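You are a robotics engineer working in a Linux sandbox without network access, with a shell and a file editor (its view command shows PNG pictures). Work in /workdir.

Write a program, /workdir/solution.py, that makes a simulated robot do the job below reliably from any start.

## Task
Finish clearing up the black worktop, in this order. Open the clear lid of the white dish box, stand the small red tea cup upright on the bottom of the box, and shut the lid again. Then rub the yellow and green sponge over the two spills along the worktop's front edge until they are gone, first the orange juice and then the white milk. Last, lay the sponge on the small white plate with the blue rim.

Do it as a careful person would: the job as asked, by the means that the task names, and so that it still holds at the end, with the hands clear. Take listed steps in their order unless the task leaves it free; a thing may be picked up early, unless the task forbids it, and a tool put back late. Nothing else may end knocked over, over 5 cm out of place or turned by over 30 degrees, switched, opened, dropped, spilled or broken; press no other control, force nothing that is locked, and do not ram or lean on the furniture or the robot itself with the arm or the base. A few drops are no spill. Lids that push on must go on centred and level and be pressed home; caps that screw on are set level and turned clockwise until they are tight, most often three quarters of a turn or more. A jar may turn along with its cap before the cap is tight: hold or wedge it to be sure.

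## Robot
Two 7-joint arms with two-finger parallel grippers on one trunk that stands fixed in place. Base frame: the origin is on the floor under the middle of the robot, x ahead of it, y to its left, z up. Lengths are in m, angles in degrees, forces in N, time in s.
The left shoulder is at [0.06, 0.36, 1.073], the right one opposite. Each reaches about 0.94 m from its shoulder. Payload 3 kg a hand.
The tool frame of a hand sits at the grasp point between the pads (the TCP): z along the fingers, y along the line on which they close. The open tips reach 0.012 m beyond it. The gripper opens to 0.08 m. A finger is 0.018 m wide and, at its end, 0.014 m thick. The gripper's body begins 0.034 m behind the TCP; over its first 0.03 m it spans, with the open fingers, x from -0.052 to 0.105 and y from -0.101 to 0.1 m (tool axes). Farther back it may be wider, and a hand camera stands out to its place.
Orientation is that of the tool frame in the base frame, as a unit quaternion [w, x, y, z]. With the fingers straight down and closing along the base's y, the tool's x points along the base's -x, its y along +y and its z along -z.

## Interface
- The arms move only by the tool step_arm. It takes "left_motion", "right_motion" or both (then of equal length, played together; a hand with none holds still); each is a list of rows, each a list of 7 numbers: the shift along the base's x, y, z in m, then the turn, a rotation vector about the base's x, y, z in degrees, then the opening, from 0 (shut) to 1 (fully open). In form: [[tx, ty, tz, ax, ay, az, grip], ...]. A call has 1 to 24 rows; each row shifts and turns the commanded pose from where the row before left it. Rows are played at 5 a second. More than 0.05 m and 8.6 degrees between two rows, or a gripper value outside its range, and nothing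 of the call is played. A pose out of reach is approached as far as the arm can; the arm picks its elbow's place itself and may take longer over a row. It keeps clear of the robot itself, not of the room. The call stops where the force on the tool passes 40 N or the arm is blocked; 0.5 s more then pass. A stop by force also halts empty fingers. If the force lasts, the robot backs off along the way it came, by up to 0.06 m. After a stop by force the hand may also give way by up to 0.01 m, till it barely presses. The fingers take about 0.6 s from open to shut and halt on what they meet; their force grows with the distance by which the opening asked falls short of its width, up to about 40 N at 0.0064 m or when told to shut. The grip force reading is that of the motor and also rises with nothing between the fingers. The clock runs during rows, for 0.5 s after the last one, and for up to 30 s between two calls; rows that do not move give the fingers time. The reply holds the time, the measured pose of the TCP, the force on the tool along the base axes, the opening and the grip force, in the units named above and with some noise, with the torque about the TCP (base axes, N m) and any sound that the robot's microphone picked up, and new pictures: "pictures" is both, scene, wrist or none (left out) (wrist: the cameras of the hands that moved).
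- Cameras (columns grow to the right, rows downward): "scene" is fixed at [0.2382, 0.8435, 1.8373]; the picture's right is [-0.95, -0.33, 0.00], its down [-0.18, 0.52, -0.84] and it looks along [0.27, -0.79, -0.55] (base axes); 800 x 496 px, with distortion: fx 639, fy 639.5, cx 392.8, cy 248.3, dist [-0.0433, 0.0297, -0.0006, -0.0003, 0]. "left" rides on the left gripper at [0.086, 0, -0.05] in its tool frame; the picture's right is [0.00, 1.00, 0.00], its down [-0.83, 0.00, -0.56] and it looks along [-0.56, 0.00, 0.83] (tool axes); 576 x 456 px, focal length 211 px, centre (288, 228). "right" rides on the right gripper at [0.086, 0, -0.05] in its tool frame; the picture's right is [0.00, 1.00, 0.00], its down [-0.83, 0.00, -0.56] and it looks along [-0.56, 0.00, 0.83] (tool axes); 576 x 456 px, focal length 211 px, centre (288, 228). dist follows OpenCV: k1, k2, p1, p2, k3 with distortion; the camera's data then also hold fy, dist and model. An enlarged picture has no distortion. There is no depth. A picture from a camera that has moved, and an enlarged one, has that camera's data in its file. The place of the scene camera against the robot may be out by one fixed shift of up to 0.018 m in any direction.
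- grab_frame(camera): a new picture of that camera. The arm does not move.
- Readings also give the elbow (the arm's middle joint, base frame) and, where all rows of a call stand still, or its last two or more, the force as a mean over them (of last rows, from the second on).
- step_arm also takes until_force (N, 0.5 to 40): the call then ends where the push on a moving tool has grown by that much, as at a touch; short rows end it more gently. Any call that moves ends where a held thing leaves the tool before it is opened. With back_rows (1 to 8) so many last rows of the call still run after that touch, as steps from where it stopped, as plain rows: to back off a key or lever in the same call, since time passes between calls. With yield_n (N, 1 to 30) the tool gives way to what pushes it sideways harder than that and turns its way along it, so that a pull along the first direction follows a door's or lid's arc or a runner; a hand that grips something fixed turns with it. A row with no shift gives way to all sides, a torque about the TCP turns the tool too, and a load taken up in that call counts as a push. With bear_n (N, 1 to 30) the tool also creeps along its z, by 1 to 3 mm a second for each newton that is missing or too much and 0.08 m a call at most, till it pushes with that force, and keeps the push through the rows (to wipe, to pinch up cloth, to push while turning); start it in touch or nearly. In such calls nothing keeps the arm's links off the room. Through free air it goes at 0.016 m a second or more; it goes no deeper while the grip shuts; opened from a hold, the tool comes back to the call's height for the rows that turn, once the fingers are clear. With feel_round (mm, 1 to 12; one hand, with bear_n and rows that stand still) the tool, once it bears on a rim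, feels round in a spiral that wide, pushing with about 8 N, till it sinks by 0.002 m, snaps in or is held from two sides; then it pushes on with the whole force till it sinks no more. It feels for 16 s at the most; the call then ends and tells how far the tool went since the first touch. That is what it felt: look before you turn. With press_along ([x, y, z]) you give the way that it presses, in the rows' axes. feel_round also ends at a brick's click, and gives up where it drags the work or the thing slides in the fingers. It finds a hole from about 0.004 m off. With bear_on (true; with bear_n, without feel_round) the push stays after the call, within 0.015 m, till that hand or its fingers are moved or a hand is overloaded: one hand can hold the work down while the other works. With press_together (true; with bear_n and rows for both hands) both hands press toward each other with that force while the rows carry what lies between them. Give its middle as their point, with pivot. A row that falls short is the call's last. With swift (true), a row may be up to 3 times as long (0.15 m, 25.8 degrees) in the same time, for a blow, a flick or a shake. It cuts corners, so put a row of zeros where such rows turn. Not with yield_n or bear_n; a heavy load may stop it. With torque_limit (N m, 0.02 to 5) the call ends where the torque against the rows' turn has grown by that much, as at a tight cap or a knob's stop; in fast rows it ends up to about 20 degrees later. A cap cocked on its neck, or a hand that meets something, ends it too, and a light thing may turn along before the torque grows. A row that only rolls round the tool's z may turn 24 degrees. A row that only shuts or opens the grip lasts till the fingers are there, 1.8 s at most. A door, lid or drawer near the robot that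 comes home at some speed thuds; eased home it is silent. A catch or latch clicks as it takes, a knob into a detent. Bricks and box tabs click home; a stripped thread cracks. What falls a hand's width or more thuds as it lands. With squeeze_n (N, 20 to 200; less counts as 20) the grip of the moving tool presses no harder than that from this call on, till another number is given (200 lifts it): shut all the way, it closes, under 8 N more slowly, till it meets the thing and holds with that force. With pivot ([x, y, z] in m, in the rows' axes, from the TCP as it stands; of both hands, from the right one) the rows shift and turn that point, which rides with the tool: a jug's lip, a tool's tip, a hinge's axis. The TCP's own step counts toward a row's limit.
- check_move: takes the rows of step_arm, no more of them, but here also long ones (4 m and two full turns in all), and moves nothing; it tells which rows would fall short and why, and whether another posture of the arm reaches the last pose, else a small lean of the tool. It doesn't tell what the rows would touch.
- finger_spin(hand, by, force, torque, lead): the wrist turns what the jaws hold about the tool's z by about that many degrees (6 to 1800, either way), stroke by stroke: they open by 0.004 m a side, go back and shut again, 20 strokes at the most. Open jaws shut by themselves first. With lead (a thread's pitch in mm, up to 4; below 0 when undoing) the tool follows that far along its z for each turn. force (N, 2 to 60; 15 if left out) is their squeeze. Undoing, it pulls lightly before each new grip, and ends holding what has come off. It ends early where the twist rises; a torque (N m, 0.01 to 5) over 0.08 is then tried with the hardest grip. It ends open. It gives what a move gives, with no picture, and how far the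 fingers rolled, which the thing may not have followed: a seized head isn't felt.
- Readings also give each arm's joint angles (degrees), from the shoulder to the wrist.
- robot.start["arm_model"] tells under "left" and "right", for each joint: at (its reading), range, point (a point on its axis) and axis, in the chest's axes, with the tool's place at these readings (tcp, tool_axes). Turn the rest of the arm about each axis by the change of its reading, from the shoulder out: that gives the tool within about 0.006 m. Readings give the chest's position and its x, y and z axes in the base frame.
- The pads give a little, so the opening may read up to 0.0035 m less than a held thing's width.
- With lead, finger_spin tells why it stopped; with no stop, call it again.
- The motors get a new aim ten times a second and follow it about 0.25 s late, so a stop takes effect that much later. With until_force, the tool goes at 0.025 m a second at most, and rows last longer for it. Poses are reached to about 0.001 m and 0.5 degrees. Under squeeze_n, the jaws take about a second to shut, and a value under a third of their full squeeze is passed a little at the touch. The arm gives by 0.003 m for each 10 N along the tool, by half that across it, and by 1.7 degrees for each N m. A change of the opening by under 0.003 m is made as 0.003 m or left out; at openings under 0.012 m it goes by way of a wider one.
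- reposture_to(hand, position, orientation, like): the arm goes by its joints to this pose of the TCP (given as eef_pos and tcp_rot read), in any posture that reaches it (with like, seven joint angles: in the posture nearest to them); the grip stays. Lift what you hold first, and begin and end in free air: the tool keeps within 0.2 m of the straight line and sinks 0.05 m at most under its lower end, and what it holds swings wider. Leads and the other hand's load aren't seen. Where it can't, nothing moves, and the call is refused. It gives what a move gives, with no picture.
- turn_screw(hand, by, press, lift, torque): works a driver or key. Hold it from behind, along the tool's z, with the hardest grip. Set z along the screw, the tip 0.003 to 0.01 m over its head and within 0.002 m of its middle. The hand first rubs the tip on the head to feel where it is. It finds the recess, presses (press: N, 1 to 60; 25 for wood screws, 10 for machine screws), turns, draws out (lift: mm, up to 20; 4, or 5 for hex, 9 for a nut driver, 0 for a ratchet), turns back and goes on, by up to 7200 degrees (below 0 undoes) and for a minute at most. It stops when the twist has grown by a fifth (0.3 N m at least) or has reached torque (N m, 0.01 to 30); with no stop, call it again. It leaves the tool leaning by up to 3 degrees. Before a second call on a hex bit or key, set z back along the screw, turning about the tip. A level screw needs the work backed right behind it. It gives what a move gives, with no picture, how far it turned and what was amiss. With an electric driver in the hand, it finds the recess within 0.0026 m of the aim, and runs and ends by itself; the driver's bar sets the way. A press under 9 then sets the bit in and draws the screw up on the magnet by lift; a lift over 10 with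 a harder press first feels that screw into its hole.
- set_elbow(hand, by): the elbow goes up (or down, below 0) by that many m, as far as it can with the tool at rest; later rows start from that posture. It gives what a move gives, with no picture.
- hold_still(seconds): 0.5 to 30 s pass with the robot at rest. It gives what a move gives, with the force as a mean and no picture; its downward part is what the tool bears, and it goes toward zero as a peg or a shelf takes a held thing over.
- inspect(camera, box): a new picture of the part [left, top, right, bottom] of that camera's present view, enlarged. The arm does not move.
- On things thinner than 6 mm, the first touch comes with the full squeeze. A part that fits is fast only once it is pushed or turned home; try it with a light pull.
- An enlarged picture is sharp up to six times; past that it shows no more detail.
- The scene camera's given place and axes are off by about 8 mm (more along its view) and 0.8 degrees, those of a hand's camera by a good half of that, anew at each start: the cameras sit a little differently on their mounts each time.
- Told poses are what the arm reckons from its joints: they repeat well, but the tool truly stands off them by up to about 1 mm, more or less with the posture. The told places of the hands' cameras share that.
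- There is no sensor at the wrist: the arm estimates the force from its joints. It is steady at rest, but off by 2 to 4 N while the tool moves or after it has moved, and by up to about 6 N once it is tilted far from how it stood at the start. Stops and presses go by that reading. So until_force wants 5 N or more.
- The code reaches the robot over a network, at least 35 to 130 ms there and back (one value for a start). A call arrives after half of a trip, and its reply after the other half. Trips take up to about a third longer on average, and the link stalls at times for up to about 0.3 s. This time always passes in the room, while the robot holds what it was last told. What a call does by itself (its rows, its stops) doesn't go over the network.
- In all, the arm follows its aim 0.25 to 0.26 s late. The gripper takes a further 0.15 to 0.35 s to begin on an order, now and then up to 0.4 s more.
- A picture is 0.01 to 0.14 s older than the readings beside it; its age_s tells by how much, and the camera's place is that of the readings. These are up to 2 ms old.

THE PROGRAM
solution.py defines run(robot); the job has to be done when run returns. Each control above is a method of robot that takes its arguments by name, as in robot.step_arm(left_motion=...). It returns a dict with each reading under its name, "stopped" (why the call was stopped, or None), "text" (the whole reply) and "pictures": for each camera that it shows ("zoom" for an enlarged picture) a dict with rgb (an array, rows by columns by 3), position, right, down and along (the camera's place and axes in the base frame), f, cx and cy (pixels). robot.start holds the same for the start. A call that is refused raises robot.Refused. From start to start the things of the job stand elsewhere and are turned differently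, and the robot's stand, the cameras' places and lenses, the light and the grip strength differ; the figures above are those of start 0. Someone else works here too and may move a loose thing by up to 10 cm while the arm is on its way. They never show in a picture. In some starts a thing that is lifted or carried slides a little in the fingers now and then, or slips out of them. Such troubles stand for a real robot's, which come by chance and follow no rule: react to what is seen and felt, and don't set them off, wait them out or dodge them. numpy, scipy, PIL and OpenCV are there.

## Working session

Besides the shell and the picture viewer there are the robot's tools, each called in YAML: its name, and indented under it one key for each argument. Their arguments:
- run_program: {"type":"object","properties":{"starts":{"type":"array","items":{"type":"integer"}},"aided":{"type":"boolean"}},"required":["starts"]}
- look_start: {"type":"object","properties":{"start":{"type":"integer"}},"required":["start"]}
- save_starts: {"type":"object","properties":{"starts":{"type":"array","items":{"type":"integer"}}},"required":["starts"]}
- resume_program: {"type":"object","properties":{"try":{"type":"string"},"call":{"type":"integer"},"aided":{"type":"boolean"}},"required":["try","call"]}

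Start 0 reads:
time: 0.0
left_eef_pos: [0.3351, 0.018, 1.4388]
left_tcp_rot: [0.0, -0.001, 1.0, 0.0]
left_force: [0.0, 0.0, 0.0]
left_torque: [0.0, 0.0, 0.0]
left_gripper_width: 0.08
left_gripper_force: 0.1
left_joint angles: [43.8, -6.3, 6.4, 68.9, 0.7, 117.4, 50.6]
left_elbow: [0.0879, 0.3211, 1.3961]
right_eef_pos: [0.3648, -0.3199, 1.4688]
right_tcp_rot: [0.0, 0.0, 1.0, 0.0]
right_force: [0.0, 0.0, 0.0]
right_torque: [0.0, 0.0, 0.0]
right_gripper_width: 0.08
right_gripper_force: 0.2
right_joint angles: [2.3, -24.4, 2.9, 80.9, 1.4, 123.5, 5.8]
right_elbow: [0.004, -0.3579, 1.3951]
chest position: [0.0001, -0.0, 1.073]
chest axes: [[1.0, 0.0, 0.0], [0.0, 1.0, 0.0], [0.0, 0.0, 1.0]]
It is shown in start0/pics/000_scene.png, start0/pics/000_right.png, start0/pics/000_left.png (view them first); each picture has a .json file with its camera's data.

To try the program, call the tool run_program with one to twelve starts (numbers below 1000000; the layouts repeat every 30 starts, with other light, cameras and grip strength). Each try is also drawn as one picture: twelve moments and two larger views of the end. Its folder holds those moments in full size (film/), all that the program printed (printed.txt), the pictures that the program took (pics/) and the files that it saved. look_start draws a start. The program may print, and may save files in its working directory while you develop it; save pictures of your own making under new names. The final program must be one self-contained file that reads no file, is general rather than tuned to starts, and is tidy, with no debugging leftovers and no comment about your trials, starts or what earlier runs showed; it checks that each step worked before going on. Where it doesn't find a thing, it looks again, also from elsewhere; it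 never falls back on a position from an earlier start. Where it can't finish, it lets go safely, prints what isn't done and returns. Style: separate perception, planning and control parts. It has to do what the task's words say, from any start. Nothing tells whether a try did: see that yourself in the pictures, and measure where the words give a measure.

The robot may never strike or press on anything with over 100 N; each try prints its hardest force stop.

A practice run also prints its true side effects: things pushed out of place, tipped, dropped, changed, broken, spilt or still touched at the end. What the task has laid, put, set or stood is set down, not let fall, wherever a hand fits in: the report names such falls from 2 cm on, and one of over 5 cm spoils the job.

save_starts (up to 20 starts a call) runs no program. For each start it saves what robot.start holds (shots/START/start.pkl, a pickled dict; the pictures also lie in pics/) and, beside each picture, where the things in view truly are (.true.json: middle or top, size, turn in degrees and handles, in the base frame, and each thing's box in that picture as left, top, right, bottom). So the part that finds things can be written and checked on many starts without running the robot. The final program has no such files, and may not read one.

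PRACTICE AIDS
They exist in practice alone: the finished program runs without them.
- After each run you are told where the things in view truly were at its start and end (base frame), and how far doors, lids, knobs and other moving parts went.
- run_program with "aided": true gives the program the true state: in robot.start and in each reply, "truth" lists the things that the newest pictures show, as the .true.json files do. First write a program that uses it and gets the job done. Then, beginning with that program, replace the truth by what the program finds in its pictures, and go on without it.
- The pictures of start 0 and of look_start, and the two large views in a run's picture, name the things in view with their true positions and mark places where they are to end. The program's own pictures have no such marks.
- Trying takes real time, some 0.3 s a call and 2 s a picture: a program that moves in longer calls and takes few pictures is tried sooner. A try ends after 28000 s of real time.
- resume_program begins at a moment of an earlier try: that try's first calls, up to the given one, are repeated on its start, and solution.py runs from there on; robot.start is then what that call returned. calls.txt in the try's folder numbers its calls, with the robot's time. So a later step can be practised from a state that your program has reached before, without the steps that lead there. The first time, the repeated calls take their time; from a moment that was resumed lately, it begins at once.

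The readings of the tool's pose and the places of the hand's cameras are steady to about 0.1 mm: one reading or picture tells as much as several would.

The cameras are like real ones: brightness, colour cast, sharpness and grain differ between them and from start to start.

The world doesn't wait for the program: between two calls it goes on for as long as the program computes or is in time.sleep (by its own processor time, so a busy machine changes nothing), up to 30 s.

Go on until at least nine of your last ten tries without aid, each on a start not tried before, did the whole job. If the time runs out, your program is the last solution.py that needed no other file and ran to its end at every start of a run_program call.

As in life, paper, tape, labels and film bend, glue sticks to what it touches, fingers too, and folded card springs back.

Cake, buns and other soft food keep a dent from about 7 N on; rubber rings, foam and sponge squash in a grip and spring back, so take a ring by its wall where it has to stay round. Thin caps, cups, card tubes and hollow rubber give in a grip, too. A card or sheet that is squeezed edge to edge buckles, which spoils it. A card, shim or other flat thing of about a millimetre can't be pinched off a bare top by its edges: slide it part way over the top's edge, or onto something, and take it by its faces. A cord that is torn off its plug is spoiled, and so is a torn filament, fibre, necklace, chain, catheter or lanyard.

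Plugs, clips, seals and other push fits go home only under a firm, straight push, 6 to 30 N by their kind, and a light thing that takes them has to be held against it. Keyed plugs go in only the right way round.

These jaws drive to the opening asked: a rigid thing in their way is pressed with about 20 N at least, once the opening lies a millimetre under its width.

```bash
cd /workdir; ls -laR . | head -50; cat start0/pics/*.json; nproc; free -g; python3 -c "import cv2, numpy, scipy; print(cv2.__version__, numpy.__version__, scipy.__version__)"; pip list 2>/dev/null
```

```text
.:
total 16
drwxr-xr-x  4 agent agent 4096 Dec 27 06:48 .
drwxr-xr-x 22 root  root  4096 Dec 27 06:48 ..
drwxr-xr-x  2 agent agent 4096 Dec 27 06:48 pics
drwxr-xr-x  3 agent agent 4096 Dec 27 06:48 start0

./pics:
total 8
drwxr-xr-x 2 agent agent 4096 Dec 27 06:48 .
drwxr-xr-x 4 agent agent 4096 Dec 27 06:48 ..

./start0:
total 12
drwxr-xr-x 3 agent agent 4096 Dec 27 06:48 .
drwxr-xr-x 4 agent agent 4096 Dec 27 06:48 ..
drwxr-xr-x 2 agent agent 4096 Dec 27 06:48 pics

./start0/pics:
total 1304
drwxr-xr-x 2 agent agent   4096 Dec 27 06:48 .
drwxr-xr-x 3 agent agent   4096 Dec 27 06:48 ..
-rw-r--r-- 1 agent agent    194 Jan  1  1970 000_left.json
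-rw-r--r-- 1 agent agent 340627 Jan  1  1970 000_left.png
-rw-r--r-- 1 agent agent    197 Jan  1  1970 000_right.json
-rw-r--r-- 1 agent agent 346262 Jan  1  1970 000_right.png
-rw-r--r-- 1 agent agent    278 Jan  1  1970 000_scene.json
-rw-r--r-- 1 agent agent 622200 Jan  1  1970 000_scene.png
{"position": [0.2486, 0.0177, 1.4896], "right": [-0.0022, 1.0, 0.0006], "down": [0.8259, 0.0015, 0.5638], "along": [0.5638, 0.0017, -0.8259], "f": 211.2, "cx": 288.0, "cy": 228.0, "age_s": 0.05}{"position": [0.2789, -0.3196, 1.5189], "right": [-0.0011, 1.0, -0.0005], "down": [0.8258, 0.0012, 0.5638], "along": [0.5638, 0.0001, -0.8258], "f": 211.2, "cx": 288.0, "cy": 228.0, "age_s": 0.033}{"position": [0.2382, 0.8435, 1.8373], "right": [-0.9455, -0.3256, 0.0], "down": [-0.178, 0.5167, -0.8374], "along": [0.2727, -0.7918, -0.5465], "f": 639.0, "cx": 392.8, "cy": 248.3, "fy": 639.5, "dist": [-0.0433, 0.0297, -0.0006, -0.0003, 0], "model": "radial", "age_s": 0.095}2
               total        used        free      shared  buff/cache   available
Mem:               3           0           3           0           0           3
Swap:              0           0           0
4.12.0 2.3.5 1.16.1
```

View /workdir/start0/pics/000_scene.png

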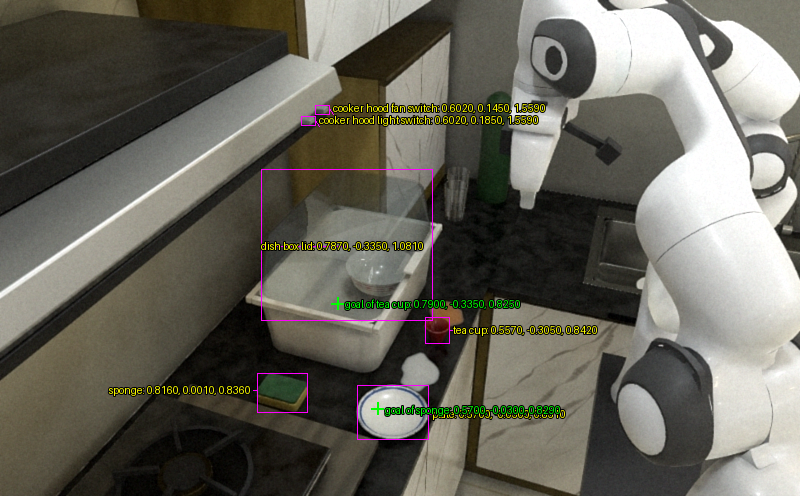

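View /workdir/start0/pics/000_right.png

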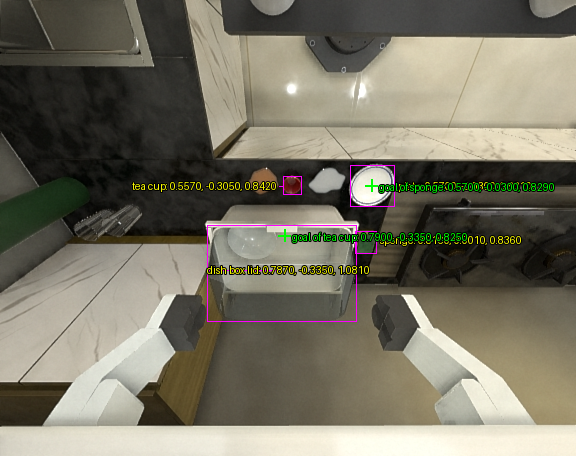

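View /workdir/start0/pics/000_left.png

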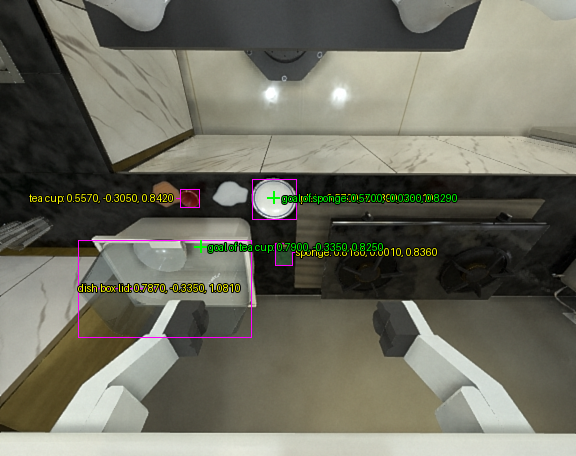

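save_starts:
  starts: [0,1,2,3,4,5,6,7,8,9,10,11,12,13,14,15,16,17,18,19]

```text
shots/0: start.pkl, pics/000_scene.true.json, pics/000_right.true.json, pics/000_left.true.json
shots/1: start.pkl, pics/000_scene.true.json, pics/000_right.true.json, pics/000_left.true.json
shots/2: start.pkl, pics/000_scene.true.json, pics/000_right.true.json, pics/000_left.true.json
shots/3: start.pkl, pics/000_scene.true.json, pics/000_right.true.json, pics/000_left.true.json
shots/4: start.pkl, pics/000_scene.true.json, pics/000_right.true.json, pics/000_left.true.json
shots/5: start.pkl, pics/000_scene.true.json, pics/000_right.true.json, pics/000_left.true.json
shots/6: start.pkl, pics/000_scene.true.json, pics/000_right.true.json, pics/000_left.true.json
shots/7: start.pkl, pics/000_scene.true.json, pics/000_right.true.json, pics/000_left.true.json
shots/8: start.pkl, pics/000_scene.true.json, pics/000_right.true.json, pics/000_left.true.json
shots/9: start.pkl, pics/000_scene.true.json, pics/000_right.true.json, pics/000_left.true.json
shots/10: start.pkl, pics/000_scene.true.json, pics/000_right.true.json, pics/000_left.true.json
shots/11: start.pkl, pics/000_scene.true.json, pics/000_right.true.json, pics/000_left.true.json
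shots/12: start.pkl, pics/000_scene.true.json, pics/000_right.true.json, pics/000_left.true.json
shots/13: start.pkl, pics/000_scene.true.json, pics/000_right.true.json, pics/000_left.true.json
shots/14: start.pkl, pics/000_scene.true.json, pics/000_right.true.json, pics/000_left.true.json
shots/15: start.pkl, pics/000_scene.true.json, pics/000_right.true.json, pics/000_left.true.json
shots/16: start.pkl, pics/000_scene.true.json, pics/000_right.true.json, pics/000_left.true.json
shots/17: start.pkl, pics/000_scene.true.json, pics/000_right.true.json, pics/000_left.true.json
shots/18: start.pkl, pics/000_scene.true.json, pics/000_right.true.json, pics/000_left.true.json
shots/19: start.pkl, pics/000_scene.true.json, pics/000_right.true.json, pics/000_left.true.json
```

```bash
cd /workdir; ls shots/0 shots/0/pics; for c in scene right left; do python3 -m json.tool --compact shots/0/pics/000_$c.true.json; echo; done; python3 -c "
import pickle
s=pickle.load(open('shots/0/start.pkl','rb'))
for k,v in s.items():
    if k=='pictures':
        for c,p in v.items(): print(c,{a:(b if a!='rgb' else b.shape) for a,b in p.items()})
    else: print(k,':',v)
"
```

```text
shots/0:
pics
start.pkl

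shots/0/pics:
000_left.json
000_left.png
000_left.true.json
000_right.json
000_right.png
000_right.true.json
000_scene.json
000_scene.png
000_scene.true.json
{"time_s":0.0,"things":[{"name":"dish box lid","centre":[0.787,-0.335,1.081],"handles":[[0.625,-0.335,1.009]],"moves":"turns","axis":[0.0,1.0,0.0],"pivot":[0.94,-0.335,0.989],"now":-0.0,"shut_open":[0.0,80.0],"box":[261,169,432,320]},{"name":"tea cup","centre":[0.557,-0.305,0.842],"size":[0.06,0.06,0.045],"yaw":177.0,"tilt":0,"foot_top_z":[0.82,0.865],"box":[425,317,449,343]},{"name":"dish box","top":[0.79,-0.335,0.825],"size":[0.38,0.24],"yaw":-90.0},{"name":"sponge","centre":[0.816,0.001,0.836],"corners":[[0.861,-0.028,0.823],[0.86,0.032,0.823],[0.771,0.03,0.837],[0.772,-0.03,0.823]],"top_z":0.852,"box":[257,373,307,412]},{"name":"plate","centre":[0.57,-0.03,0.831],"size":[0.15,0.143,0.022],"yaw":-90.0,"tilt":0,"foot_top_z":[0.82,0.842],"box":[357,385,428,439]},{"name":"cooker hood fan switch","centre":[0.602,0.145,1.559],"handles":[[0.6,0.145,1.559]],"moves":"slides","axis":[0.0,0.0,1.0],"now":-0.0,"shut_open":[0.0,0.014],"box":[315,105,329,114]},{"name":"cooker hood light switch","centre":[0.602,0.185,1.559],"handles":[[0.6,0.185,1.559]],"moves":"slides","axis":[0.0,0.0,1.0],"now":-0.0,"shut_open":[0.0,0.014],"box":[301,116,315,125]}]}

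{"time_s":0.0,"things":[{"name":"dish box lid","centre":[0.787,-0.335,1.081],"handles":[[0.625,-0.335,1.009]],"moves":"turns","axis":[0.0,1.0,0.0],"pivot":[0.94,-0.335,0.989],"now":-0.0,"shut_open":[0.0,80.0],"box":[207,225,356,321]},{"name":"tea cup","centre":[0.557,-0.305,0.842],"size":[0.06,0.06,0.045],"yaw":177.0,"tilt":0,"foot_top_z":[0.82,0.865],"box":[283,176,301,194]},{"name":"dish box","top":[0.79,-0.335,0.825],"size":[0.38,0.24],"yaw":-90.0},{"name":"sponge","centre":[0.816,0.001,0.836],"corners":[[0.861,-0.028,0.823],[0.86,0.032,0.823],[0.771,0.03,0.837],[0.772,-0.03,0.823]],"top_z":0.852,"box":[355,231,376,253]},{"name":"plate","centre":[0.57,-0.03,0.831],"size":[0.15,0.143,0.022],"yaw":-90.0,"tilt":0,"foot_top_z":[0.82,0.842],"box":[350,165,394,206]},{"name":"cooker hood fan switch","centre":[0.602,0.145,1.559],"handles":[[0.6,0.145,1.559]],"moves":"slides","axis":[0.0,0.0,1.0],"now":-0.0,"shut_open":[0.0,0.014]},{"name":"cooker hood light switch","centre":[0.602,0.185,1.559],"handles":[[0.6,0.185,1.559]],"moves":"slides","axis":[0.0,0.0,1.0],"now":-0.0,"shut_open":[0.0,0.014]}]}

{"time_s":0.0,"things":[{"name":"dish box lid","centre":[0.787,-0.335,1.081],"handles":[[0.625,-0.335,1.009]],"moves":"turns","axis":[0.0,1.0,0.0],"pivot":[0.94,-0.335,0.989],"now":-0.0,"shut_open":[0.0,80.0],"box":[78,240,251,337]},{"name":"tea cup","centre":[0.557,-0.305,0.842],"size":[0.06,0.06,0.045],"yaw":177.0,"tilt":0,"foot_top_z":[0.82,0.865],"box":[180,189,199,207]},{"name":"dish box","top":[0.79,-0.335,0.825],"size":[0.38,0.24],"yaw":-90.0},{"name":"sponge","centre":[0.816,0.001,0.836],"corners":[[0.861,-0.028,0.823],[0.86,0.032,0.823],[0.771,0.03,0.837],[0.772,-0.03,0.823]],"top_z":0.852,"box":[275,243,292,265]},{"name":"plate","centre":[0.57,-0.03,0.831],"size":[0.15,0.143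,0.022],"yaw":-90.0,"tilt":0,"foot_top_z":[0.82,0.842],"box":[252,179,296,219]},{"name":"cooker hood fan switch","centre":[0.602,0.145,1.559],"handles":[[0.6,0.145,1.559]],"moves":"slides","axis":[0.0,0.0,1.0],"now":-0.0,"shut_open":[0.0,0.014]},{"name":"cooker hood light switch","centre":[0.602,0.185,1.559],"handles":[[0.6,0.185,1.559]],"moves":"slides","axis":[0.0,0.0,1.0],"now":-0.0,"shut_open":[0.0,0.014]}]}

stopped : None
text : time: 0.0
left_eef_pos: [0.3351, 0.018, 1.4388]
left_tcp_rot: [0.0, -0.001, 1.0, 0.0]
left_force: [0.0, 0.0, 0.0]
left_torque: [0.0, 0.0, 0.0]
left_gripper_width: 0.08
left_gripper_force: 0.1
left_joint angles: [43.8, -6.3, 6.4, 68.9, 0.7, 117.4, 50.6]
left_elbow: [0.0879, 0.3211, 1.3961]
right_eef_pos: [0.3648, -0.3199, 1.4688]
right_tcp_rot: [0.0, 0.0, 1.0, 0.0]
right_force: [0.0, 0.0, 0.0]
right_torque: [0.0, 0.0, 0.0]
right_gripper_width: 0.08
right_gripper_force: 0.2
right_joint angles: [2.3, -24.4, 2.9, 80.9, 1.4, 123.5, 5.8]
right_elbow: [0.004, -0.3579, 1.3951]
chest position: [0.0001, -0.0, 1.073]
chest axes: [[1.0, 0.0, 0.0], [0.0, 1.0, 0.0], [0.0, 0.0, 1.0]]
time : 0.0
left_eef_pos : [0.3351, 0.018, 1.4388]
left_tcp_rot : [0.0, -0.001, 1.0, 0.0]
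left_force : [0.0, 0.0, 0.0]
left_torque : [0.0, 0.0, 0.0]
left_gripper_width : 0.08
left_gripper_force : 0.1
left_joint angles : [43.8, -6.3, 6.4, 68.9, 0.7, 117.4, 50.6]
left_elbow : [0.0879, 0.3211, 1.3961]
right_eef_pos : [0.3648, -0.3199, 1.4688]
right_tcp_rot : [0.0, 0.0, 1.0, 0.0]
right_force : [0.0, 0.0, 0.0]
right_torque : [0.0, 0.0, 0.0]
right_gripper_width : 0.08
right_gripper_force : 0.2
right_joint angles : [2.3, -24.4, 2.9, 80.9, 1.4, 123.5, 5.8]
right_elbow : [0.004, -0.3579, 1.3951]
chest position : [0.0001, -0.0, 1.073]
chest axes : [[1.0, 0.0, 0.0], [0.0, 1.0, 0.0], [0.0, 0.0, 1.0]]
scene {'position': array([0.2382, 0.8435, 1.8373]), 'right': array([-0.9455, -0.3256,  0.    ]), 'down': array([-0.178 ,  0.5167, -0.8374]), 'along': array([ 0.2727, -0.7918, -0.5465]), 'f': 639.0, 'cx': 392.8, 'cy': 248.3, 'fy': 639.5, 'dist': array([-0.0433,  0.0297, -0.0006, -0.0003,  0.    ]), 'model': 'radial', 'age_s': 0.095, 'rgb': (496, 800, 3)}
right {'position': array([ 0.2789, -0.3196,  1.5189]), 'right': array([-1.1e-03,  1.0e+00, -5.0e-04]), 'down': array([0.8258, 0.0012, 0.5638]), 'along': array([ 5.638e-01,  1.000e-04, -8.258e-01]), 'f': 211.2, 'cx': 288.0, 'cy': 228.0, 'age_s': 0.033, 'rgb': (456, 576, 3)}
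left {'position': array([0.2486, 0.0177, 1.4896]), 'right': array([-2.2e-03,  1.0e+00,  6.0e-04]), 'down': array([0.8259, 0.0015, 0.5638]), 'along': array([ 0.5638,  0.0017, -0.8259]), 'f': 211.2, 'cx': 288.0, 'cy': 228.0, 'age_s': 0.05, 'rgb': (456, 576, 3)}
arm_model : {'left': {'at': [43.82, -6.27, 6.41, 68.85, 0.75, 117.38, 50.59], 'range': [[-164.0, 164.0], [-99.0, 99.0], [-164.0, 164.0], [6.0, 174.0], [-164.0, 164.0], [-33.0, 179.0], [-209.0, 119.0]], 'point': [[0.06, 0.36, 0.0], [0.06, 0.36, 0.0], [0.0351, 0.3839, 0.3141], [0.0875, 0.3208, 0.3231], [0.2792, 0.086, 0.5729], [0.2792, 0.086, 0.5729], [0.3352, 0.0182, 0.4659]], 'axis': [[0.0, 0.0, -1.0], [0.6924, 0.7215, 0.0], [0.0788, -0.0756, -0.994], [0.7682, 0.6402, 0.0122], [-0.5642, 0.6858, -0.4598], [0.772, 0.6356, 0.0006], [-0.0004, -0.0006, 1.0]], 'slides': [False, False, False, False, False, False, False], 'tcp': [0.3352, 0.0182, 0.3659], 'tool_axes': [[-1.0, -0.001, -0.0004], [-0.001, 1.0, 0.0006], [0.0004, 0.0006, -1.0]]}, 'right': {'at': [2.32, -24.44, 2.9, 80.86, 1.41, 123.51, 5.75], 'range': [[-164.0, 164.0], [-99.0, 99.0], [-164.0, 164.0], [6.0, 174.0], [-164.0, 164.0], [-33.0, 179.0], [-209.0, 119.0]], 'point': [[0.06, -0.36, 0.0], [0.06, -0.36, 0.0], [-0.0706, -0.3653, 0.2877], [0.0042, -0.3581, 0.3218], [0.2771, -0.3285, 0.6027], [0.2771, -0.3285, 0.6027], [0.3647, -0.3197, 0.4957]], 'axis': [[0.0, 0.0, 1.0], [-0.0405, 0.9992, 0.0], [-0.4133, -0.0167, 0.9104], [-0.0864, 0.996, -0.0209], [0.8293, 0.0836, 0.5525], [-0.1, 0.995, -0.0004], [0.0005, -0.0003, -1.0]], 'slides': [False, False, False, False, False, False, False], 'tcp': [0.3648, -0.3198, 0.3957], 'tool_axes': [[-1.0, 0.0002, -0.0005], [0.0002, 1.0, -0.0003], [0.0005, -0.0003, -1.0]]}}
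```

save_starts:
  starts: [20,21,22,23,24,25,26,27,28,29]

```text
shots/20: start.pkl, pics/000_scene.true.json, pics/000_right.true.json, pics/000_left.true.json
shots/21: start.pkl, pics/000_scene.true.json, pics/000_right.true.json, pics/000_left.true.json
shots/22: start.pkl, pics/000_scene.true.json, pics/000_right.true.json, pics/000_left.true.json
shots/23: start.pkl, pics/000_scene.true.json, pics/000_right.true.json, pics/000_left.true.json
shots/24: start.pkl, pics/000_scene.true.json, pics/000_right.true.json, pics/000_left.true.json
shots/25: start.pkl, pics/000_scene.true.json, pics/000_right.true.json, pics/000_left.true.json
shots/26: start.pkl, pics/000_scene.true.json, pics/000_right.true.json, pics/000_left.true.json
shots/27: start.pkl, pics/000_scene.true.json, pics/000_right.true.json, pics/000_left.true.json
shots/28: start.pkl, pics/000_scene.true.json, pics/000_right.true.json, pics/000_left.true.json
shots/29: start.pkl, pics/000_scene.true.json, pics/000_right.true.json, pics/000_left.true.json
```

```bash
cd /workdir; cat > summ.py <<'E'
import json,pickle,glob,sys,os
for s in sorted(int(x) for x in os.listdir('shots')):
    st=pickle.load(open(f'shots/{s}/start.pkl','rb'))
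    th={}
    for c in ['scene','right','left']:
        for t in json.load(open(f'shots/{s}/pics/000_{c}.true.json'))['things']: th.setdefault(t['name'],t)
    g=lambda n,k: th.get(n,{}).get(k)
    print(s,'box',g('dish box','top'),g('dish box','size'),g('dish box','yaw'),'piv',g('dish box lid','pivot'),g('dish box lid','axis'),'h',g('dish box lid','handles'),g('dish box lid','shut_open'))
    print('    cup',g('tea cup','centre'),g('tea cup','size'),g('tea cup','yaw'),'sp',g('sponge','centre'),'plate',g('plate','centre'),g('plate','size'),'sw',g('cooker hood fan switch','centre'), [k for k in th if k not in ('dish box','dish box lid','tea cup','sponge','plate','cooker hood fan switch','cooker hood light switch')])
    print('    L',st['left_eef_pos'],st['left_tcp_rot'],'R',st['right_eef_pos'],st['right_tcp_rot'],'chest',st['chest position'],'cam',st['pictures']['scene']['position'], g('sponge','corners'))
E
python3 summ.py
```

```text
0 box [0.79, -0.335, 0.825] [0.38, 0.24] -90.0 piv [0.94, -0.335, 0.989] [0.0, 1.0, 0.0] h [[0.625, -0.335, 1.009]] [0.0, 80.0]
    cup [0.557, -0.305, 0.842] [0.06, 0.06, 0.045] 177.0 sp [0.816, 0.001, 0.836] plate [0.57, -0.03, 0.831] [0.15, 0.143, 0.022] sw [0.602, 0.145, 1.559] []
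    L [0.3351, 0.018, 1.4388] [0.0, -0.001, 1.0, 0.0] R [0.3648, -0.3199, 1.4688] [0.0, 0.0, 1.0, 0.0] chest [0.0001, -0.0, 1.073] cam [0.2382 0.8435 1.8373] [[0.861, -0.028, 0.823], [0.86, 0.032, 0.823], [0.771, 0.03, 0.837], [0.772, -0.03, 0.823]]
1 box [0.69, -0.285, 0.825] [0.38, 0.24] -90.0 piv [0.84, -0.285, 0.989] [0.0, 1.0, 0.0] h [[0.525, -0.285, 1.009]] [0.0, 80.0]
    cup [0.418, -0.244, 0.842] [0.06, 0.06, 0.045] -9.0 sp [0.687, 0.009, 0.836] plate [0.47, 0.02, 0.831] [0.15, 0.143, 0.022] sw [0.502, 0.195, 1.559] []
    L [0.3333, 0.0406, 1.4047] [0.0, 0.0, 1.0, 0.0] R [0.307, -0.2729, 1.5018] [0.0, 0.0, 1.0, 0.0] chest [0.0, -0.0001, 1.073] cam [0.3504 0.4769 1.867 ] [[0.719, 0.052, 0.823], [0.66, 0.055, 0.823], [0.655, -0.034, 0.849], [0.714, -0.038, 0.823]]
2 box [0.69, -0.335, 0.825] [0.38, 0.24] -90.0 piv [0.84, -0.335, 0.989] [0.0, 1.0, 0.0] h [[0.525, -0.335, 1.009]] [0.0, 80.0]
    cup [0.462, -0.306, 0.842] [0.06, 0.06, 0.045] 2.0 sp [0.661, -0.051, 0.836] plate [0.47, -0.03, 0.831] [0.15, 0.143, 0.022] sw [0.502, 0.145, 1.559] []
    L [0.3361, 0.0033, 1.4046] [0.0, 0.0, 1.0, 0.001] R [0.3593, -0.3258, 1.4556] [0.0, 0.0, 1.0, -0.001] chest [0.0001, 0.0001, 1.0732] cam [0.3674 0.3263 1.9658] [[0.709, -0.026, 0.823], [0.619, -0.017, 0.823], [0.613, -0.076, 0.823], [0.703, -0.085, 0.837]]
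3 box [0.76, 0.357, 0.825] [0.38, 0.24] -45.0 piv [0.866, 0.463, 0.989] [-0.71, 0.71, 0.0] h [[0.643, 0.24, 1.009]] [0.0, 80.0]
    cup [0.561, 0.197, 0.842] [0.06, 0.06, 0.045] -138.0 sp [0.547, 0.579, 0.836] plate [0.389, 0.417, 0.831] [0.15, 0.143, 0.022] sw [0.288, 0.564, 1.559] []
    L [0.187, 0.2794, 1.5238] [0.0, 0.0, 1.0, 0.0] R [0.3361, 0.0019, 1.4047] [0.0, 0.0, 1.0, 0.0] chest [0.0, -0.0001, 1.073] cam [-0.1688  0.6522  1.7618] [[0.553, 0.633, 0.849], [0.5, 0.606, 0.823], [0.54, 0.526, 0.823], [0.593, 0.552, 0.837]]
4 box [0.69, -0.285, 0.825] [0.38, 0.24] -90.0 piv [0.84, -0.285, 0.989] [0.0, 1.0, 0.0] h [[0.525, -0.285, 1.009]] [0.0, 80.0]
    cup [0.449, -0.24, 0.842] [0.06, 0.06, 0.045] -90.0 sp [0.748, 0.027, 0.836] plate [0.47, 0.02, 0.831] [0.15, 0.143, 0.022] sw [0.502, 0.195, 1.559] []
    L [0.3328, 0.0443, 1.4458] [0.0, 0.0, 1.0, 0.0] R [0.4249, -0.4622, 1.4325] [0.0, 0.0, 1.0, 0.0] chest [-0.0, -0.0, 1.0728] cam [0.1954 0.585  1.6661] [[0.801, 0.034, 0.823], [0.721, 0.074, 0.823], [0.695, 0.02, 0.823], [0.774, -0.02, 0.837]]
5 box [0.74, -0.335, 0.825] [0.38, 0.24] -90.0 piv [0.89, -0.335, 0.989] [0.0, 1.0, 0.0] h [[0.575, -0.335, 1.009]] [0.0, 80.0]
    cup [0.526, -0.296, 0.842] [0.06, 0.06, 0.045] -89.0 sp [0.712, -0.017, 0.836] plate [0.52, -0.03, 0.831] [0.15, 0.143, 0.022] sw [0.552, 0.145, 1.559] []
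    L [0.3352, -0.0227, 1.4046] [0.0, 0.0, 1.0, 0.0] R [0.3903, -0.4761, 1.4502] [0.0, 0.0, 1.0, 0.0] chest [-0.0, -0.0001, 1.073] cam [0.4423 0.3373 1.9576] [[0.759, 0.01, 0.837], [0.705, 0.036, 0.823], [0.665, -0.044, 0.823], [0.719, -0.07, 0.823]]
6 box [0.69, -0.285, 0.825] [0.38, 0.24] -90.0 piv [0.84, -0.285, 0.989] [0.0, 1.0, 0.0] h [[0.525, -0.285, 1.009]] [0.0, 80.0]
    cup [0.449, -0.24, 0.842] [0.06, 0.06, 0.045] -90.0 sp [0.592, 0.043, 0.836] plate [0.47, 0.02, 0.831] [0.15, 0.143, 0.022] sw None []
    L [0.3322, 0.0503, 1.4531] [0.0, 0.0, 1.0, 0.0] R [0.2898, -0.291, 1.4927] [0.0, 0.001, 1.0, 0.0] chest [-0.0, -0.0001, 1.073] cam [ 0.3383 -0.7537  1.9498] [[0.622, -0.002, 0.823], [0.622, 0.088, 0.837], [0.562, 0.088, 0.823], [0.563, -0.002, 0.823]]
7 box [0.69, -0.335, 0.825] [0.38, 0.24] -90.0 piv [0.84, -0.335, 0.989] [0.0, 1.0, 0.0] h [[0.525, -0.335, 1.009]] [0.0, 80.0]
    cup [0.449, -0.29, 0.842] [0.06, 0.06, 0.045] -90.0 sp [0.648, -0.001, 0.836] plate [0.47, -0.03, 0.831] [0.15, 0.143, 0.022] sw None []
    L [0.3354, -0.02, 1.4049] [0.0, 0.0, 1.0, 0.0] R [0.2676, -0.3114, 1.4991] [0.0, 0.0, 1.0, 0.0] chest [0.0002, -0.0001, 1.073] cam [-0.0519 -0.6098  1.8712] [[0.701, -0.01, 0.823], [0.676, 0.045, 0.823], [0.595, 0.008, 0.837], [0.62, -0.047, 0.823]]
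8 box [0.76, 0.357, 0.825] [0.38, 0.24] -45.0 piv [0.866, 0.463, 0.989] [-0.71, 0.71, 0.0] h [[0.643, 0.241, 1.009]] [0.0, 80.0]
    cup [0.56, 0.243, 0.842] [0.06, 0.06, 0.045] 127.0 sp [0.483, 0.548, 0.836] plate [0.389, 0.417, 0.831] [0.15, 0.143, 0.022] sw None []
    L [0.2933, 0.3866, 1.4638] [0.0, -0.001, 1.0, 0.0] R [0.3347, 0.0276, 1.4373] [0.0, 0.0, 1.0, -0.001] chest [-0.0001, 0.0001, 1.073] cam [ 0.3545 -0.5299  1.7156] [[0.523, 0.584, 0.823], [0.434, 0.571, 0.823], [0.443, 0.512, 0.837], [0.531, 0.525, 0.849]]
9 box [0.728, -0.285, 0.825] [0.38, 0.24] 87.0 piv [0.578, -0.278, 0.989] [-0.05, -1.0, 0.0] h [[0.893, -0.294, 1.009]] [0.0, 80.0]
    cup [0.462, -0.247, 0.842] [0.06, 0.06, 0.045] -110.0 sp [0.64, 0.045, 0.836] plate [0.47, 0.02, 0.831] [0.15, 0.143, 0.022] sw None []
    L [0.3359, -0.0039, 1.4058] [0.0, 0.0, 1.0, 0.0] R [0.3016, -0.2779, 1.5153] [0.0, 0.0, 1.0, 0.0] chest [-0.0001, -0.0, 1.0728] cam [ 0.0355 -0.7901  1.7487] [[0.685, 0.015, 0.823], [0.685, 0.075, 0.823], [0.595, 0.074, 0.837], [0.595, 0.014, 0.823]]
10 box [0.79, -0.335, 0.825] [0.38, 0.24] -90.0 piv [0.94, -0.335, 0.989] [0.0, 1.0, 0.0] h [[0.625, -0.335, 1.009]] [0.0, 80.0]
    cup [0.515, -0.28, 0.842] [0.06, 0.06, 0.045] -81.0 sp [0.767, -0.033, 0.836] plate [0.57, -0.03, 0.831] [0.15, 0.143, 0.022] sw [0.602, 0.145, 1.559] []
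    L [0.3346, 0.0283, 1.4043] [0.0, 0.0, 1.0, 0.001] R [0.2889, -0.2911, 1.5199] [0.001, 0.0, 1.0, 0.0] chest [-0.0001, 0.0001, 1.073] cam [0.3986 0.5999 1.6498] [[0.82, -0.043, 0.823], [0.756, 0.02, 0.837], [0.714, -0.023, 0.823], [0.778, -0.086, 0.823]]
11 box [0.79, -0.285, 0.825] [0.38, 0.24] -90.0 piv [0.94, -0.285, 0.989] [0.0, 1.0, 0.0] h [[0.625, -0.285, 1.009]] [0.0, 80.0]
    cup [0.581, -0.249, 0.842] [0.06, 0.06, 0.045] 98.0 sp [0.769, 0.041, 0.836] plate [0.57, 0.02, 0.831] [0.15, 0.143, 0.022] sw [0.602, 0.195, 1.559] []
    L [0.3333, 0.0395, 1.4297] [0.0, 0.001, 1.0, 0.0] R [0.3563, -0.3293, 1.4285] [-0.001, 0.0, 1.0, -0.001] chest [-0.0, 0.0, 1.073] cam [0.2309 0.869  1.8686] [[0.813, 0.01, 0.823], [0.78, 0.094, 0.837], [0.725, 0.071, 0.823], [0.758, -0.012, 0.823]]
12 box [0.74, -0.285, 0.825] [0.38, 0.24] -90.0 piv [0.89, -0.285, 0.989] [0.0, 1.0, 0.0] h [[0.575, -0.285, 1.009]] [0.0, 80.0]
    cup [0.499, -0.24, 0.842] [0.06, 0.06, 0.045] -90.0 sp [0.826, 0.015, 0.836] plate [0.52, 0.02, 0.831] [0.15, 0.143, 0.022] sw [0.552, 0.195, 1.559] []
    L [0.3347, 0.0289, 1.4446] [0.0, 0.0, 1.0, 0.0] R [0.4633, -0.4062, 1.4045] [-0.001, 0.0, 1.0, -0.001] chest [0.0, 0.0, 1.0732] cam [0.2451 0.5724 1.6696] [[0.88, 0.015, 0.837], [0.846, 0.065, 0.823], [0.772, 0.015, 0.823], [0.806, -0.035, 0.823]]
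13 box [0.64, -0.285, 0.825] [0.38, 0.24] -90.0 piv [0.79, -0.285, 0.989] [0.0, 1.0, 0.0] h [[0.475, -0.285, 1.009]] [0.0, 80.0]
    cup [0.414, -0.251, 0.842] [0.06, 0.06, 0.045] 98.0 sp [0.599, 0.04, 0.836] plate [0.42, 0.02, 0.831] [0.15, 0.143, 0.022] sw None []
    L [0.3356, -0.0146, 1.4045] [0.0, 0.0, 1.0, 0.0] R [0.3629, -0.3222, 1.4287] [0.0, 0.0, 1.0, 0.0] chest [0.0001, -0.0001, 1.073] cam [-0.111  -0.6228  1.8274] [[0.649, 0.019, 0.849], [0.637, 0.078, 0.823], [0.549, 0.061, 0.823], [0.561, 0.002, 0.837]]
14 box [0.69, -0.285, 0.825] [0.38, 0.24] -90.0 piv [0.84, -0.285, 0.989] [0.0, 1.0, 0.0] h [[0.525, -0.285, 1.009]] [0.0, 80.0]
    cup [0.449, -0.24, 0.842] [0.06, 0.06, 0.045] -90.0 sp [0.759, 0.04, 0.836] plate [0.47, 0.02, 0.831] [0.15, 0.143, 0.022] sw [0.502, 0.195, 1.559] []
    L [0.3338, 0.0339, 1.4042] [0.0, 0.003, 1.0, 0.002] R [0.3776, -0.4137, 1.4364] [-0.001, 0.0, 1.0, 0.0] chest [0.0, 0.0, 1.073] cam [0.4024 0.5451 1.8028] [[0.804, 0.01, 0.823], [0.804, 0.07, 0.823], [0.714, 0.069, 0.837], [0.714, 0.009, 0.823]]
15 box [0.74, -0.285, 0.825] [0.38, 0.24] -90.0 piv [0.89, -0.285, 0.989] [0.0, 1.0, 0.0] h [[0.575, -0.285, 1.009]] [0.0, 80.0]
    cup [0.524, -0.248, 0.842] [0.06, 0.06, 0.045] -148.0 sp [0.827, 0.013, 0.836] plate [0.52, 0.02, 0.831] [0.15, 0.143, 0.022] sw [0.552, 0.195, 1.559] []
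    L [0.3349, 0.0256, 1.4045] [0.0, 0.001, 1.0, 0.0] R [0.3697, -0.3141, 1.4267] [-0.001, 0.0, 1.0, 0.0] chest [-0.0001, 0.0001, 1.0731] cam [0.1565 0.8578 1.8537] [[0.88, 0.003, 0.849], [0.856, 0.058, 0.823], [0.774, 0.022, 0.823], [0.798, -0.033, 0.823]]
16 box [0.69, -0.285, 0.825] [0.38, 0.24] -90.0 piv [0.84, -0.285, 0.989] [0.0, 1.0, 0.0] h [[0.525, -0.285, 1.009]] [0.0, 80.0]
    cup [0.421, -0.244, 0.842] [0.06, 0.06, 0.045] 173.0 sp [0.683, 0.014, 0.836] plate [0.47, 0.02, 0.831] [0.15, 0.143, 0.022] sw None []
    L [0.3354, 0.0072, 1.4322] [0.0, 0.0, 1.0, -0.001] R [0.3964, -0.4396, 1.4556] [0.0, 0.001, 1.0, 0.001] chest [0.0, -0.0, 1.073] cam [0.5112 0.0885 2.1115] [[0.736, 0.002, 0.849], [0.714, 0.058, 0.823], [0.63, 0.026, 0.823], [0.652, -0.03, 0.823]]
17 box [0.79, -0.335, 0.825] [0.38, 0.24] -90.0 piv [0.94, -0.335, 0.989] [0.0, 1.0, 0.0] h [[0.625, -0.335, 1.009]] [0.0, 80.0]
    cup [0.549, -0.29, 0.842] [0.06, 0.06, 0.045] -90.0 sp [0.865, -0.026, 0.836] plate [0.57, -0.03, 0.831] [0.15, 0.143, 0.022] sw [0.602, 0.145, 1.559] []
    L [0.3358, -0.0139, 1.4043] [0.0, 0.0, 1.0, 0.0] R [0.2829, -0.2972, 1.5086] [0.002, 0.001, 1.0, 0.0] chest [-0.0001, -0.0001, 1.073] cam [0.22   0.4959 1.7128] [[0.907, 0.007, 0.849], [0.851, 0.026, 0.823], [0.823, -0.059, 0.823], [0.879, -0.078, 0.823]]
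18 box [0.69, -0.285, 0.825] [0.38, 0.24] -90.0 piv [0.84, -0.285, 0.989] [0.0, 1.0, 0.0] h [[0.525, -0.285, 1.009]] [0.0, 80.0]
    cup [0.427, -0.233, 0.842] [0.06, 0.06, 0.045] 120.0 sp [0.655, 0.029, 0.836] plate [0.47, 0.02, 0.831] [0.15, 0.143, 0.022] sw [0.502, 0.195, 1.559] []
    L [0.3345, 0.0241, 1.4049] [0.0, 0.0, 1.0, 0.0] R [0.261, -0.2118, 1.5111] [0.0, 0.0, 1.0, 0.001] chest [-0.0001, 0.0, 1.0731] cam [0.196  0.4514 1.8349] [[0.703, 0.004, 0.837], [0.696, 0.064, 0.823], [0.607, 0.054, 0.823], [0.614, -0.006, 0.823]]
19 box [0.76, 0.357, 0.825] [0.38, 0.24] -45.0 piv [0.866, 0.463, 0.989] [-0.71, 0.71, 0.0] h [[0.643, 0.241, 1.009]] [0.0, 80.0]
    cup [0.54, 0.21, 0.842] [0.06, 0.06, 0.045] 166.0 sp [0.479, 0.537, 0.836] plate [0.389, 0.417, 0.831] [0.15, 0.143, 0.022] sw None []
    L [0.2905, 0.3896, 1.4733] [-0.001, -0.002, 1.0, 0.0] R [0.3302, 0.0593, 1.4049] [0.0, -0.001, 1.0, 0.0] chest [-0.0001, -0.0002, 1.0728] cam [ 0.5133 -0.5198  1.7419] [[0.49, 0.59, 0.823], [0.434, 0.567, 0.823], [0.467, 0.484, 0.837], [0.523, 0.506, 0.823]]
20 box [0.74, -0.285, 0.825] [0.38, 0.24] -90.0 piv [0.89, -0.285, 0.989] [0.0, 1.0, 0.0] h [[0.575, -0.285, 1.009]] [0.0, 80.0]
    cup [0.475, -0.477, 0.842] [0.06, 0.06, 0.045] 178.0 sp [0.675, 0.053, 0.836] plate [0.52, 0.02, 0.831] [0.15, 0.143, 0.022] sw None []
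    L [0.3344, 0.0297, 1.405] [0.0, 0.0, 1.0, 0.0] R [0.3537, -0.3319, 1.4529] [0.0, 0.0, 1.0, 0.0] chest [0.0002, 0.0, 1.0731] cam [ 0.0141 -0.78    1.7163] [[0.725, 0.033, 0.823], [0.713, 0.091, 0.823], [0.625, 0.073, 0.849], [0.637, 0.015, 0.823]]
21 box [0.76, 0.357, 0.825] [0.38, 0.24] -45.0 piv [0.866, 0.463, 0.989] [-0.71, 0.71, 0.0] h [[0.643, 0.241, 1.009]] [0.0, 80.0]
    cup [0.701, 0.035, 0.842] [0.06, 0.06, 0.045] -134.0 sp [0.527, 0.556, 0.836] plate [0.389, 0.417, 0.831] [0.15, 0.143, 0.022] sw None []
    L [0.2505, 0.3255, 1.5062] [0.001, -0.001, 1.0, 0.0] R [0.3334, 0.0366, 1.4051] [0.0, -0.001, 1.0, 0.001] chest [-0.0001, -0.0001, 1.0731] cam [ 0.3584 -0.4585  1.804 ] [[0.559, 0.6, 0.837], [0.475, 0.569, 0.849], [0.495, 0.512, 0.823], [0.58, 0.543, 0.823]]
22 box [0.64, -0.285, 0.825] [0.38, 0.24] -90.0 piv [0.79, -0.285, 0.989] [0.0, 1.0, 0.0] h [[0.475, -0.285, 1.009]] [0.0, 80.0]
    cup [0.399, -0.463, 0.842] [0.06, 0.06, 0.045] 33.0 sp [0.666, 0.044, 0.836] plate [0.42, 0.02, 0.831] [0.15, 0.143, 0.022] sw [0.452, 0.195, 1.559] []
    L [0.3348, 0.0194, 1.4416] [0.0, 0.0, 1.0, 0.001] R [0.4048, -0.3541, 1.404] [-0.002, 0.0, 1.0, 0.0] chest [-0.0001, 0.0, 1.073] cam [0.1831 0.5768 1.6823] [[0.719, 0.033, 0.823], [0.656, 0.097, 0.823], [0.613, 0.055, 0.823], [0.676, -0.009, 0.849]]
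23 box [0.74, -0.335, 0.825] [0.38, 0.24] -90.0 piv [0.89, -0.335, 0.989] [0.0, 1.0, 0.0] h [[0.575, -0.335, 1.009]] [0.0, 80.0]
    cup [0.518, -0.278, 0.842] [0.06, 0.06, 0.045] -9.0 sp [0.797, -0.032, 0.836] plate [0.52, -0.03, 0.831] [0.15, 0.143, 0.022] sw [0.552, 0.145, 1.559] []
    L [0.3359, 0.0084, 1.405] [0.0, -0.001, 1.0, -0.001] R [0.27, -0.3091, 1.4938] [0.001, 0.001, 1.0, 0.0] chest [-0.0001, -0.0001, 1.073] cam [0.3336 0.5616 1.6881] [[0.851, -0.039, 0.823], [0.783, 0.02, 0.837], [0.743, -0.026, 0.823], [0.812, -0.084, 0.823]]
24 box [0.74, -0.285, 0.825] [0.38, 0.24] -90.0 piv [0.89, -0.285, 0.989] [0.0, 1.0, 0.0] h [[0.575, -0.285, 1.009]] [0.0, 80.0]
    cup [0.468, -0.247, 0.842] [0.06, 0.06, 0.045] -77.0 sp [0.747, 0.043, 0.836] plate [0.52, 0.02, 0.831] [0.15, 0.143, 0.022] sw [0.552, 0.195, 1.559] []
    L [0.3359, -0.001, 1.4421] [0.0, 0.0, 1.0, 0.0] R [0.3996, -0.3331, 1.4277] [-0.001, -0.001, 1.0, -0.001] chest [0.0001, -0.0, 1.0732] cam [0.4588 0.4651 1.8893] [[0.79, 0.076, 0.823], [0.733, 0.095, 0.837], [0.704, 0.01, 0.849], [0.761, -0.009, 0.823]]
25 box None None None piv [1.019, -0.261, 0.989] [0.02, 1.0, 0.0] h [[0.704, -0.256, 1.009]] [0.0, 80.0]
    cup [0.499, -0.24, 0.842] [0.06, 0.06, 0.045] -90.0 sp [0.649, 0.039, 0.836] plate [0.52, 0.02, 0.831] [0.15, 0.143, 0.022] sw [0.552, 0.195, 1.559] []
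    L [0.3356, 0.0185, 1.4056] [-0.001, -0.001, 1.0, 0.0] R [0.4329, -0.2873, 1.4064] [0.001, 0.0, 1.0, 0.0] chest [0.0, 0.0, 1.0731] cam [-0.0162 -0.9927  2.0469] [[0.679, -0.006, 0.823], [0.679, 0.084, 0.823], [0.619, 0.084, 0.823], [0.619, -0.006, 0.849]]
26 box [0.69, -0.285, 0.825] [0.38, 0.24] -90.0 piv [0.84, -0.285, 0.989] [0.0, 1.0, 0.0] h [[0.525, -0.285, 1.009]] [0.0, 80.0]
    cup [0.449, -0.24, 0.842] [0.06, 0.06, 0.045] -90.0 sp [0.775, 0.048, 0.836] plate [0.47, 0.02, 0.831] [0.15, 0.143, 0.022] sw [0.502, 0.195, 1.559] []
    L [0.3322, 0.0489, 1.4047] [0.0, 0.0, 1.0, 0.0] R [0.2937, -0.2869, 1.4913] [0.0, 0.0, 1.0, 0.0] chest [0.0, 0.0001, 1.073] cam [0.1384 0.5472 1.6712] [[0.822, 0.022, 0.849], [0.817, 0.082, 0.837], [0.728, 0.074, 0.823], [0.733, 0.014, 0.837]]
27 box [0.74, -0.285, 0.825] [0.38, 0.24] -90.0 piv [0.89, -0.285, 0.989] [0.0, 1.0, 0.0] h [[0.575, -0.285, 1.009]] [0.0, 80.0]
    cup [0.515, -0.241, 0.842] [0.06, 0.06, 0.045] 34.0 sp [0.763, 0.042, 0.836] plate [0.503, 0.038, 0.832] [0.15, 0.143, 0.022] sw [0.552, 0.195, 1.559] []
    L [0.3305, 0.06, 1.4531] [-0.001, -0.001, 1.0, 0.0] R [0.346, -0.341, 1.4812] [0.0, 0.001, 1.0, -0.001] chest [0.0, -0.0, 1.0731] cam [0.3259 0.419  1.9154] [[0.8, 0.003, 0.823], [0.785, 0.091, 0.823], [0.726, 0.081, 0.823], [0.741, -0.007, 0.837]]
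28 box [0.74, -0.285, 0.825] [0.38, 0.24] -90.0 piv [0.89, -0.285, 0.989] [0.0, 1.0, 0.0] h [[0.575, -0.285, 1.009]] [0.0, 80.0]
    cup [0.479, -0.459, 0.842] [0.06, 0.06, 0.045] -113.0 sp [0.791, 0.036, 0.836] plate [0.52, 0.02, 0.831] [0.15, 0.143, 0.022] sw [0.552, 0.195, 1.559] []
    L [0.3358, -0.0123, 1.4049] [0.0, 0.0, 1.0, 0.0] R [0.2935, -0.2868, 1.5009] [0.0, 0.001, 1.0, 0.0] chest [0.0001, 0.0002, 1.073] cam [0.3964 0.4821 1.842 ] [[0.823, -0.008, 0.837], [0.819, 0.082, 0.849], [0.76, 0.08, 0.823], [0.763, -0.01, 0.823]]
29 box [0.74, -0.285, 0.825] [0.38, 0.24] -90.0 piv [0.89, -0.285, 0.989] [0.0, 1.0, 0.0] h [[0.575, -0.285, 1.009]] [0.0, 80.0]
    cup [0.499, -0.24, 0.842] [0.06, 0.06, 0.045] -90.0 sp [0.736, 0.03, 0.836] plate [0.52, 0.02, 0.831] [0.15, 0.143, 0.022] sw None []
    L [0.3359, -0.0051, 1.4289] [0.0, 0.0, 1.0, -0.001] R [0.2714, -0.1982, 1.4941] [0.0, 0.0, 1.0, 0.0] chest [-0.0001, 0.0001, 1.073] cam [-0.2368 -0.7277  2.0811] [[0.784, 0.054, 0.849], [0.733, 0.084, 0.823], [0.688, 0.006, 0.823], [0.74, -0.024, 0.823]]
```

```bash
cd /workdir; mkdir -p v; cat > mont.py <<'E'
import cv2,sys,numpy as np
def mont(files,cols,out,scale=1.0,labels=None):
    ims=[cv2.imread(f) if isinstance(f,str) else f for f in files]
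    h=max(i.shape[0] for i in ims); w=max(i.shape[1] for i in ims)
    rows=(len(ims)+cols-1)//cols
    M=np.zeros((rows*h,cols*w,3),np.uint8)
    for k,i in enumerate(ims):
        i=i.copy()
        if labels: cv2.putText(i,str(labels[k]),(5,22),0,0.7,(0,255,255),2)
        M[k//cols*h:k//cols*h+i.shape[0],k%cols*w:k%cols*w+i.shape[1]]=i
    if scale!=1: M=cv2.resize(M,None,fx=scale,fy=scale,interpolation=cv2.INTER_AREA if scale<1 else cv2.INTER_CUBIC)
    cv2.imwrite(out,M)
E
python3 -c "
from mont import *
ss=[9,25,3,20,6,27]
mont([f'shots/{s}/pics/000_scene.png' for s in ss],2,'v/a.png',1,ss)
mont([f'shots/{s}/pics/000_{\"left\" if s==3 else \"right\"}.png' for s in ss],3,'v/b.png',1,ss)
"
```

```text
(no output)
```

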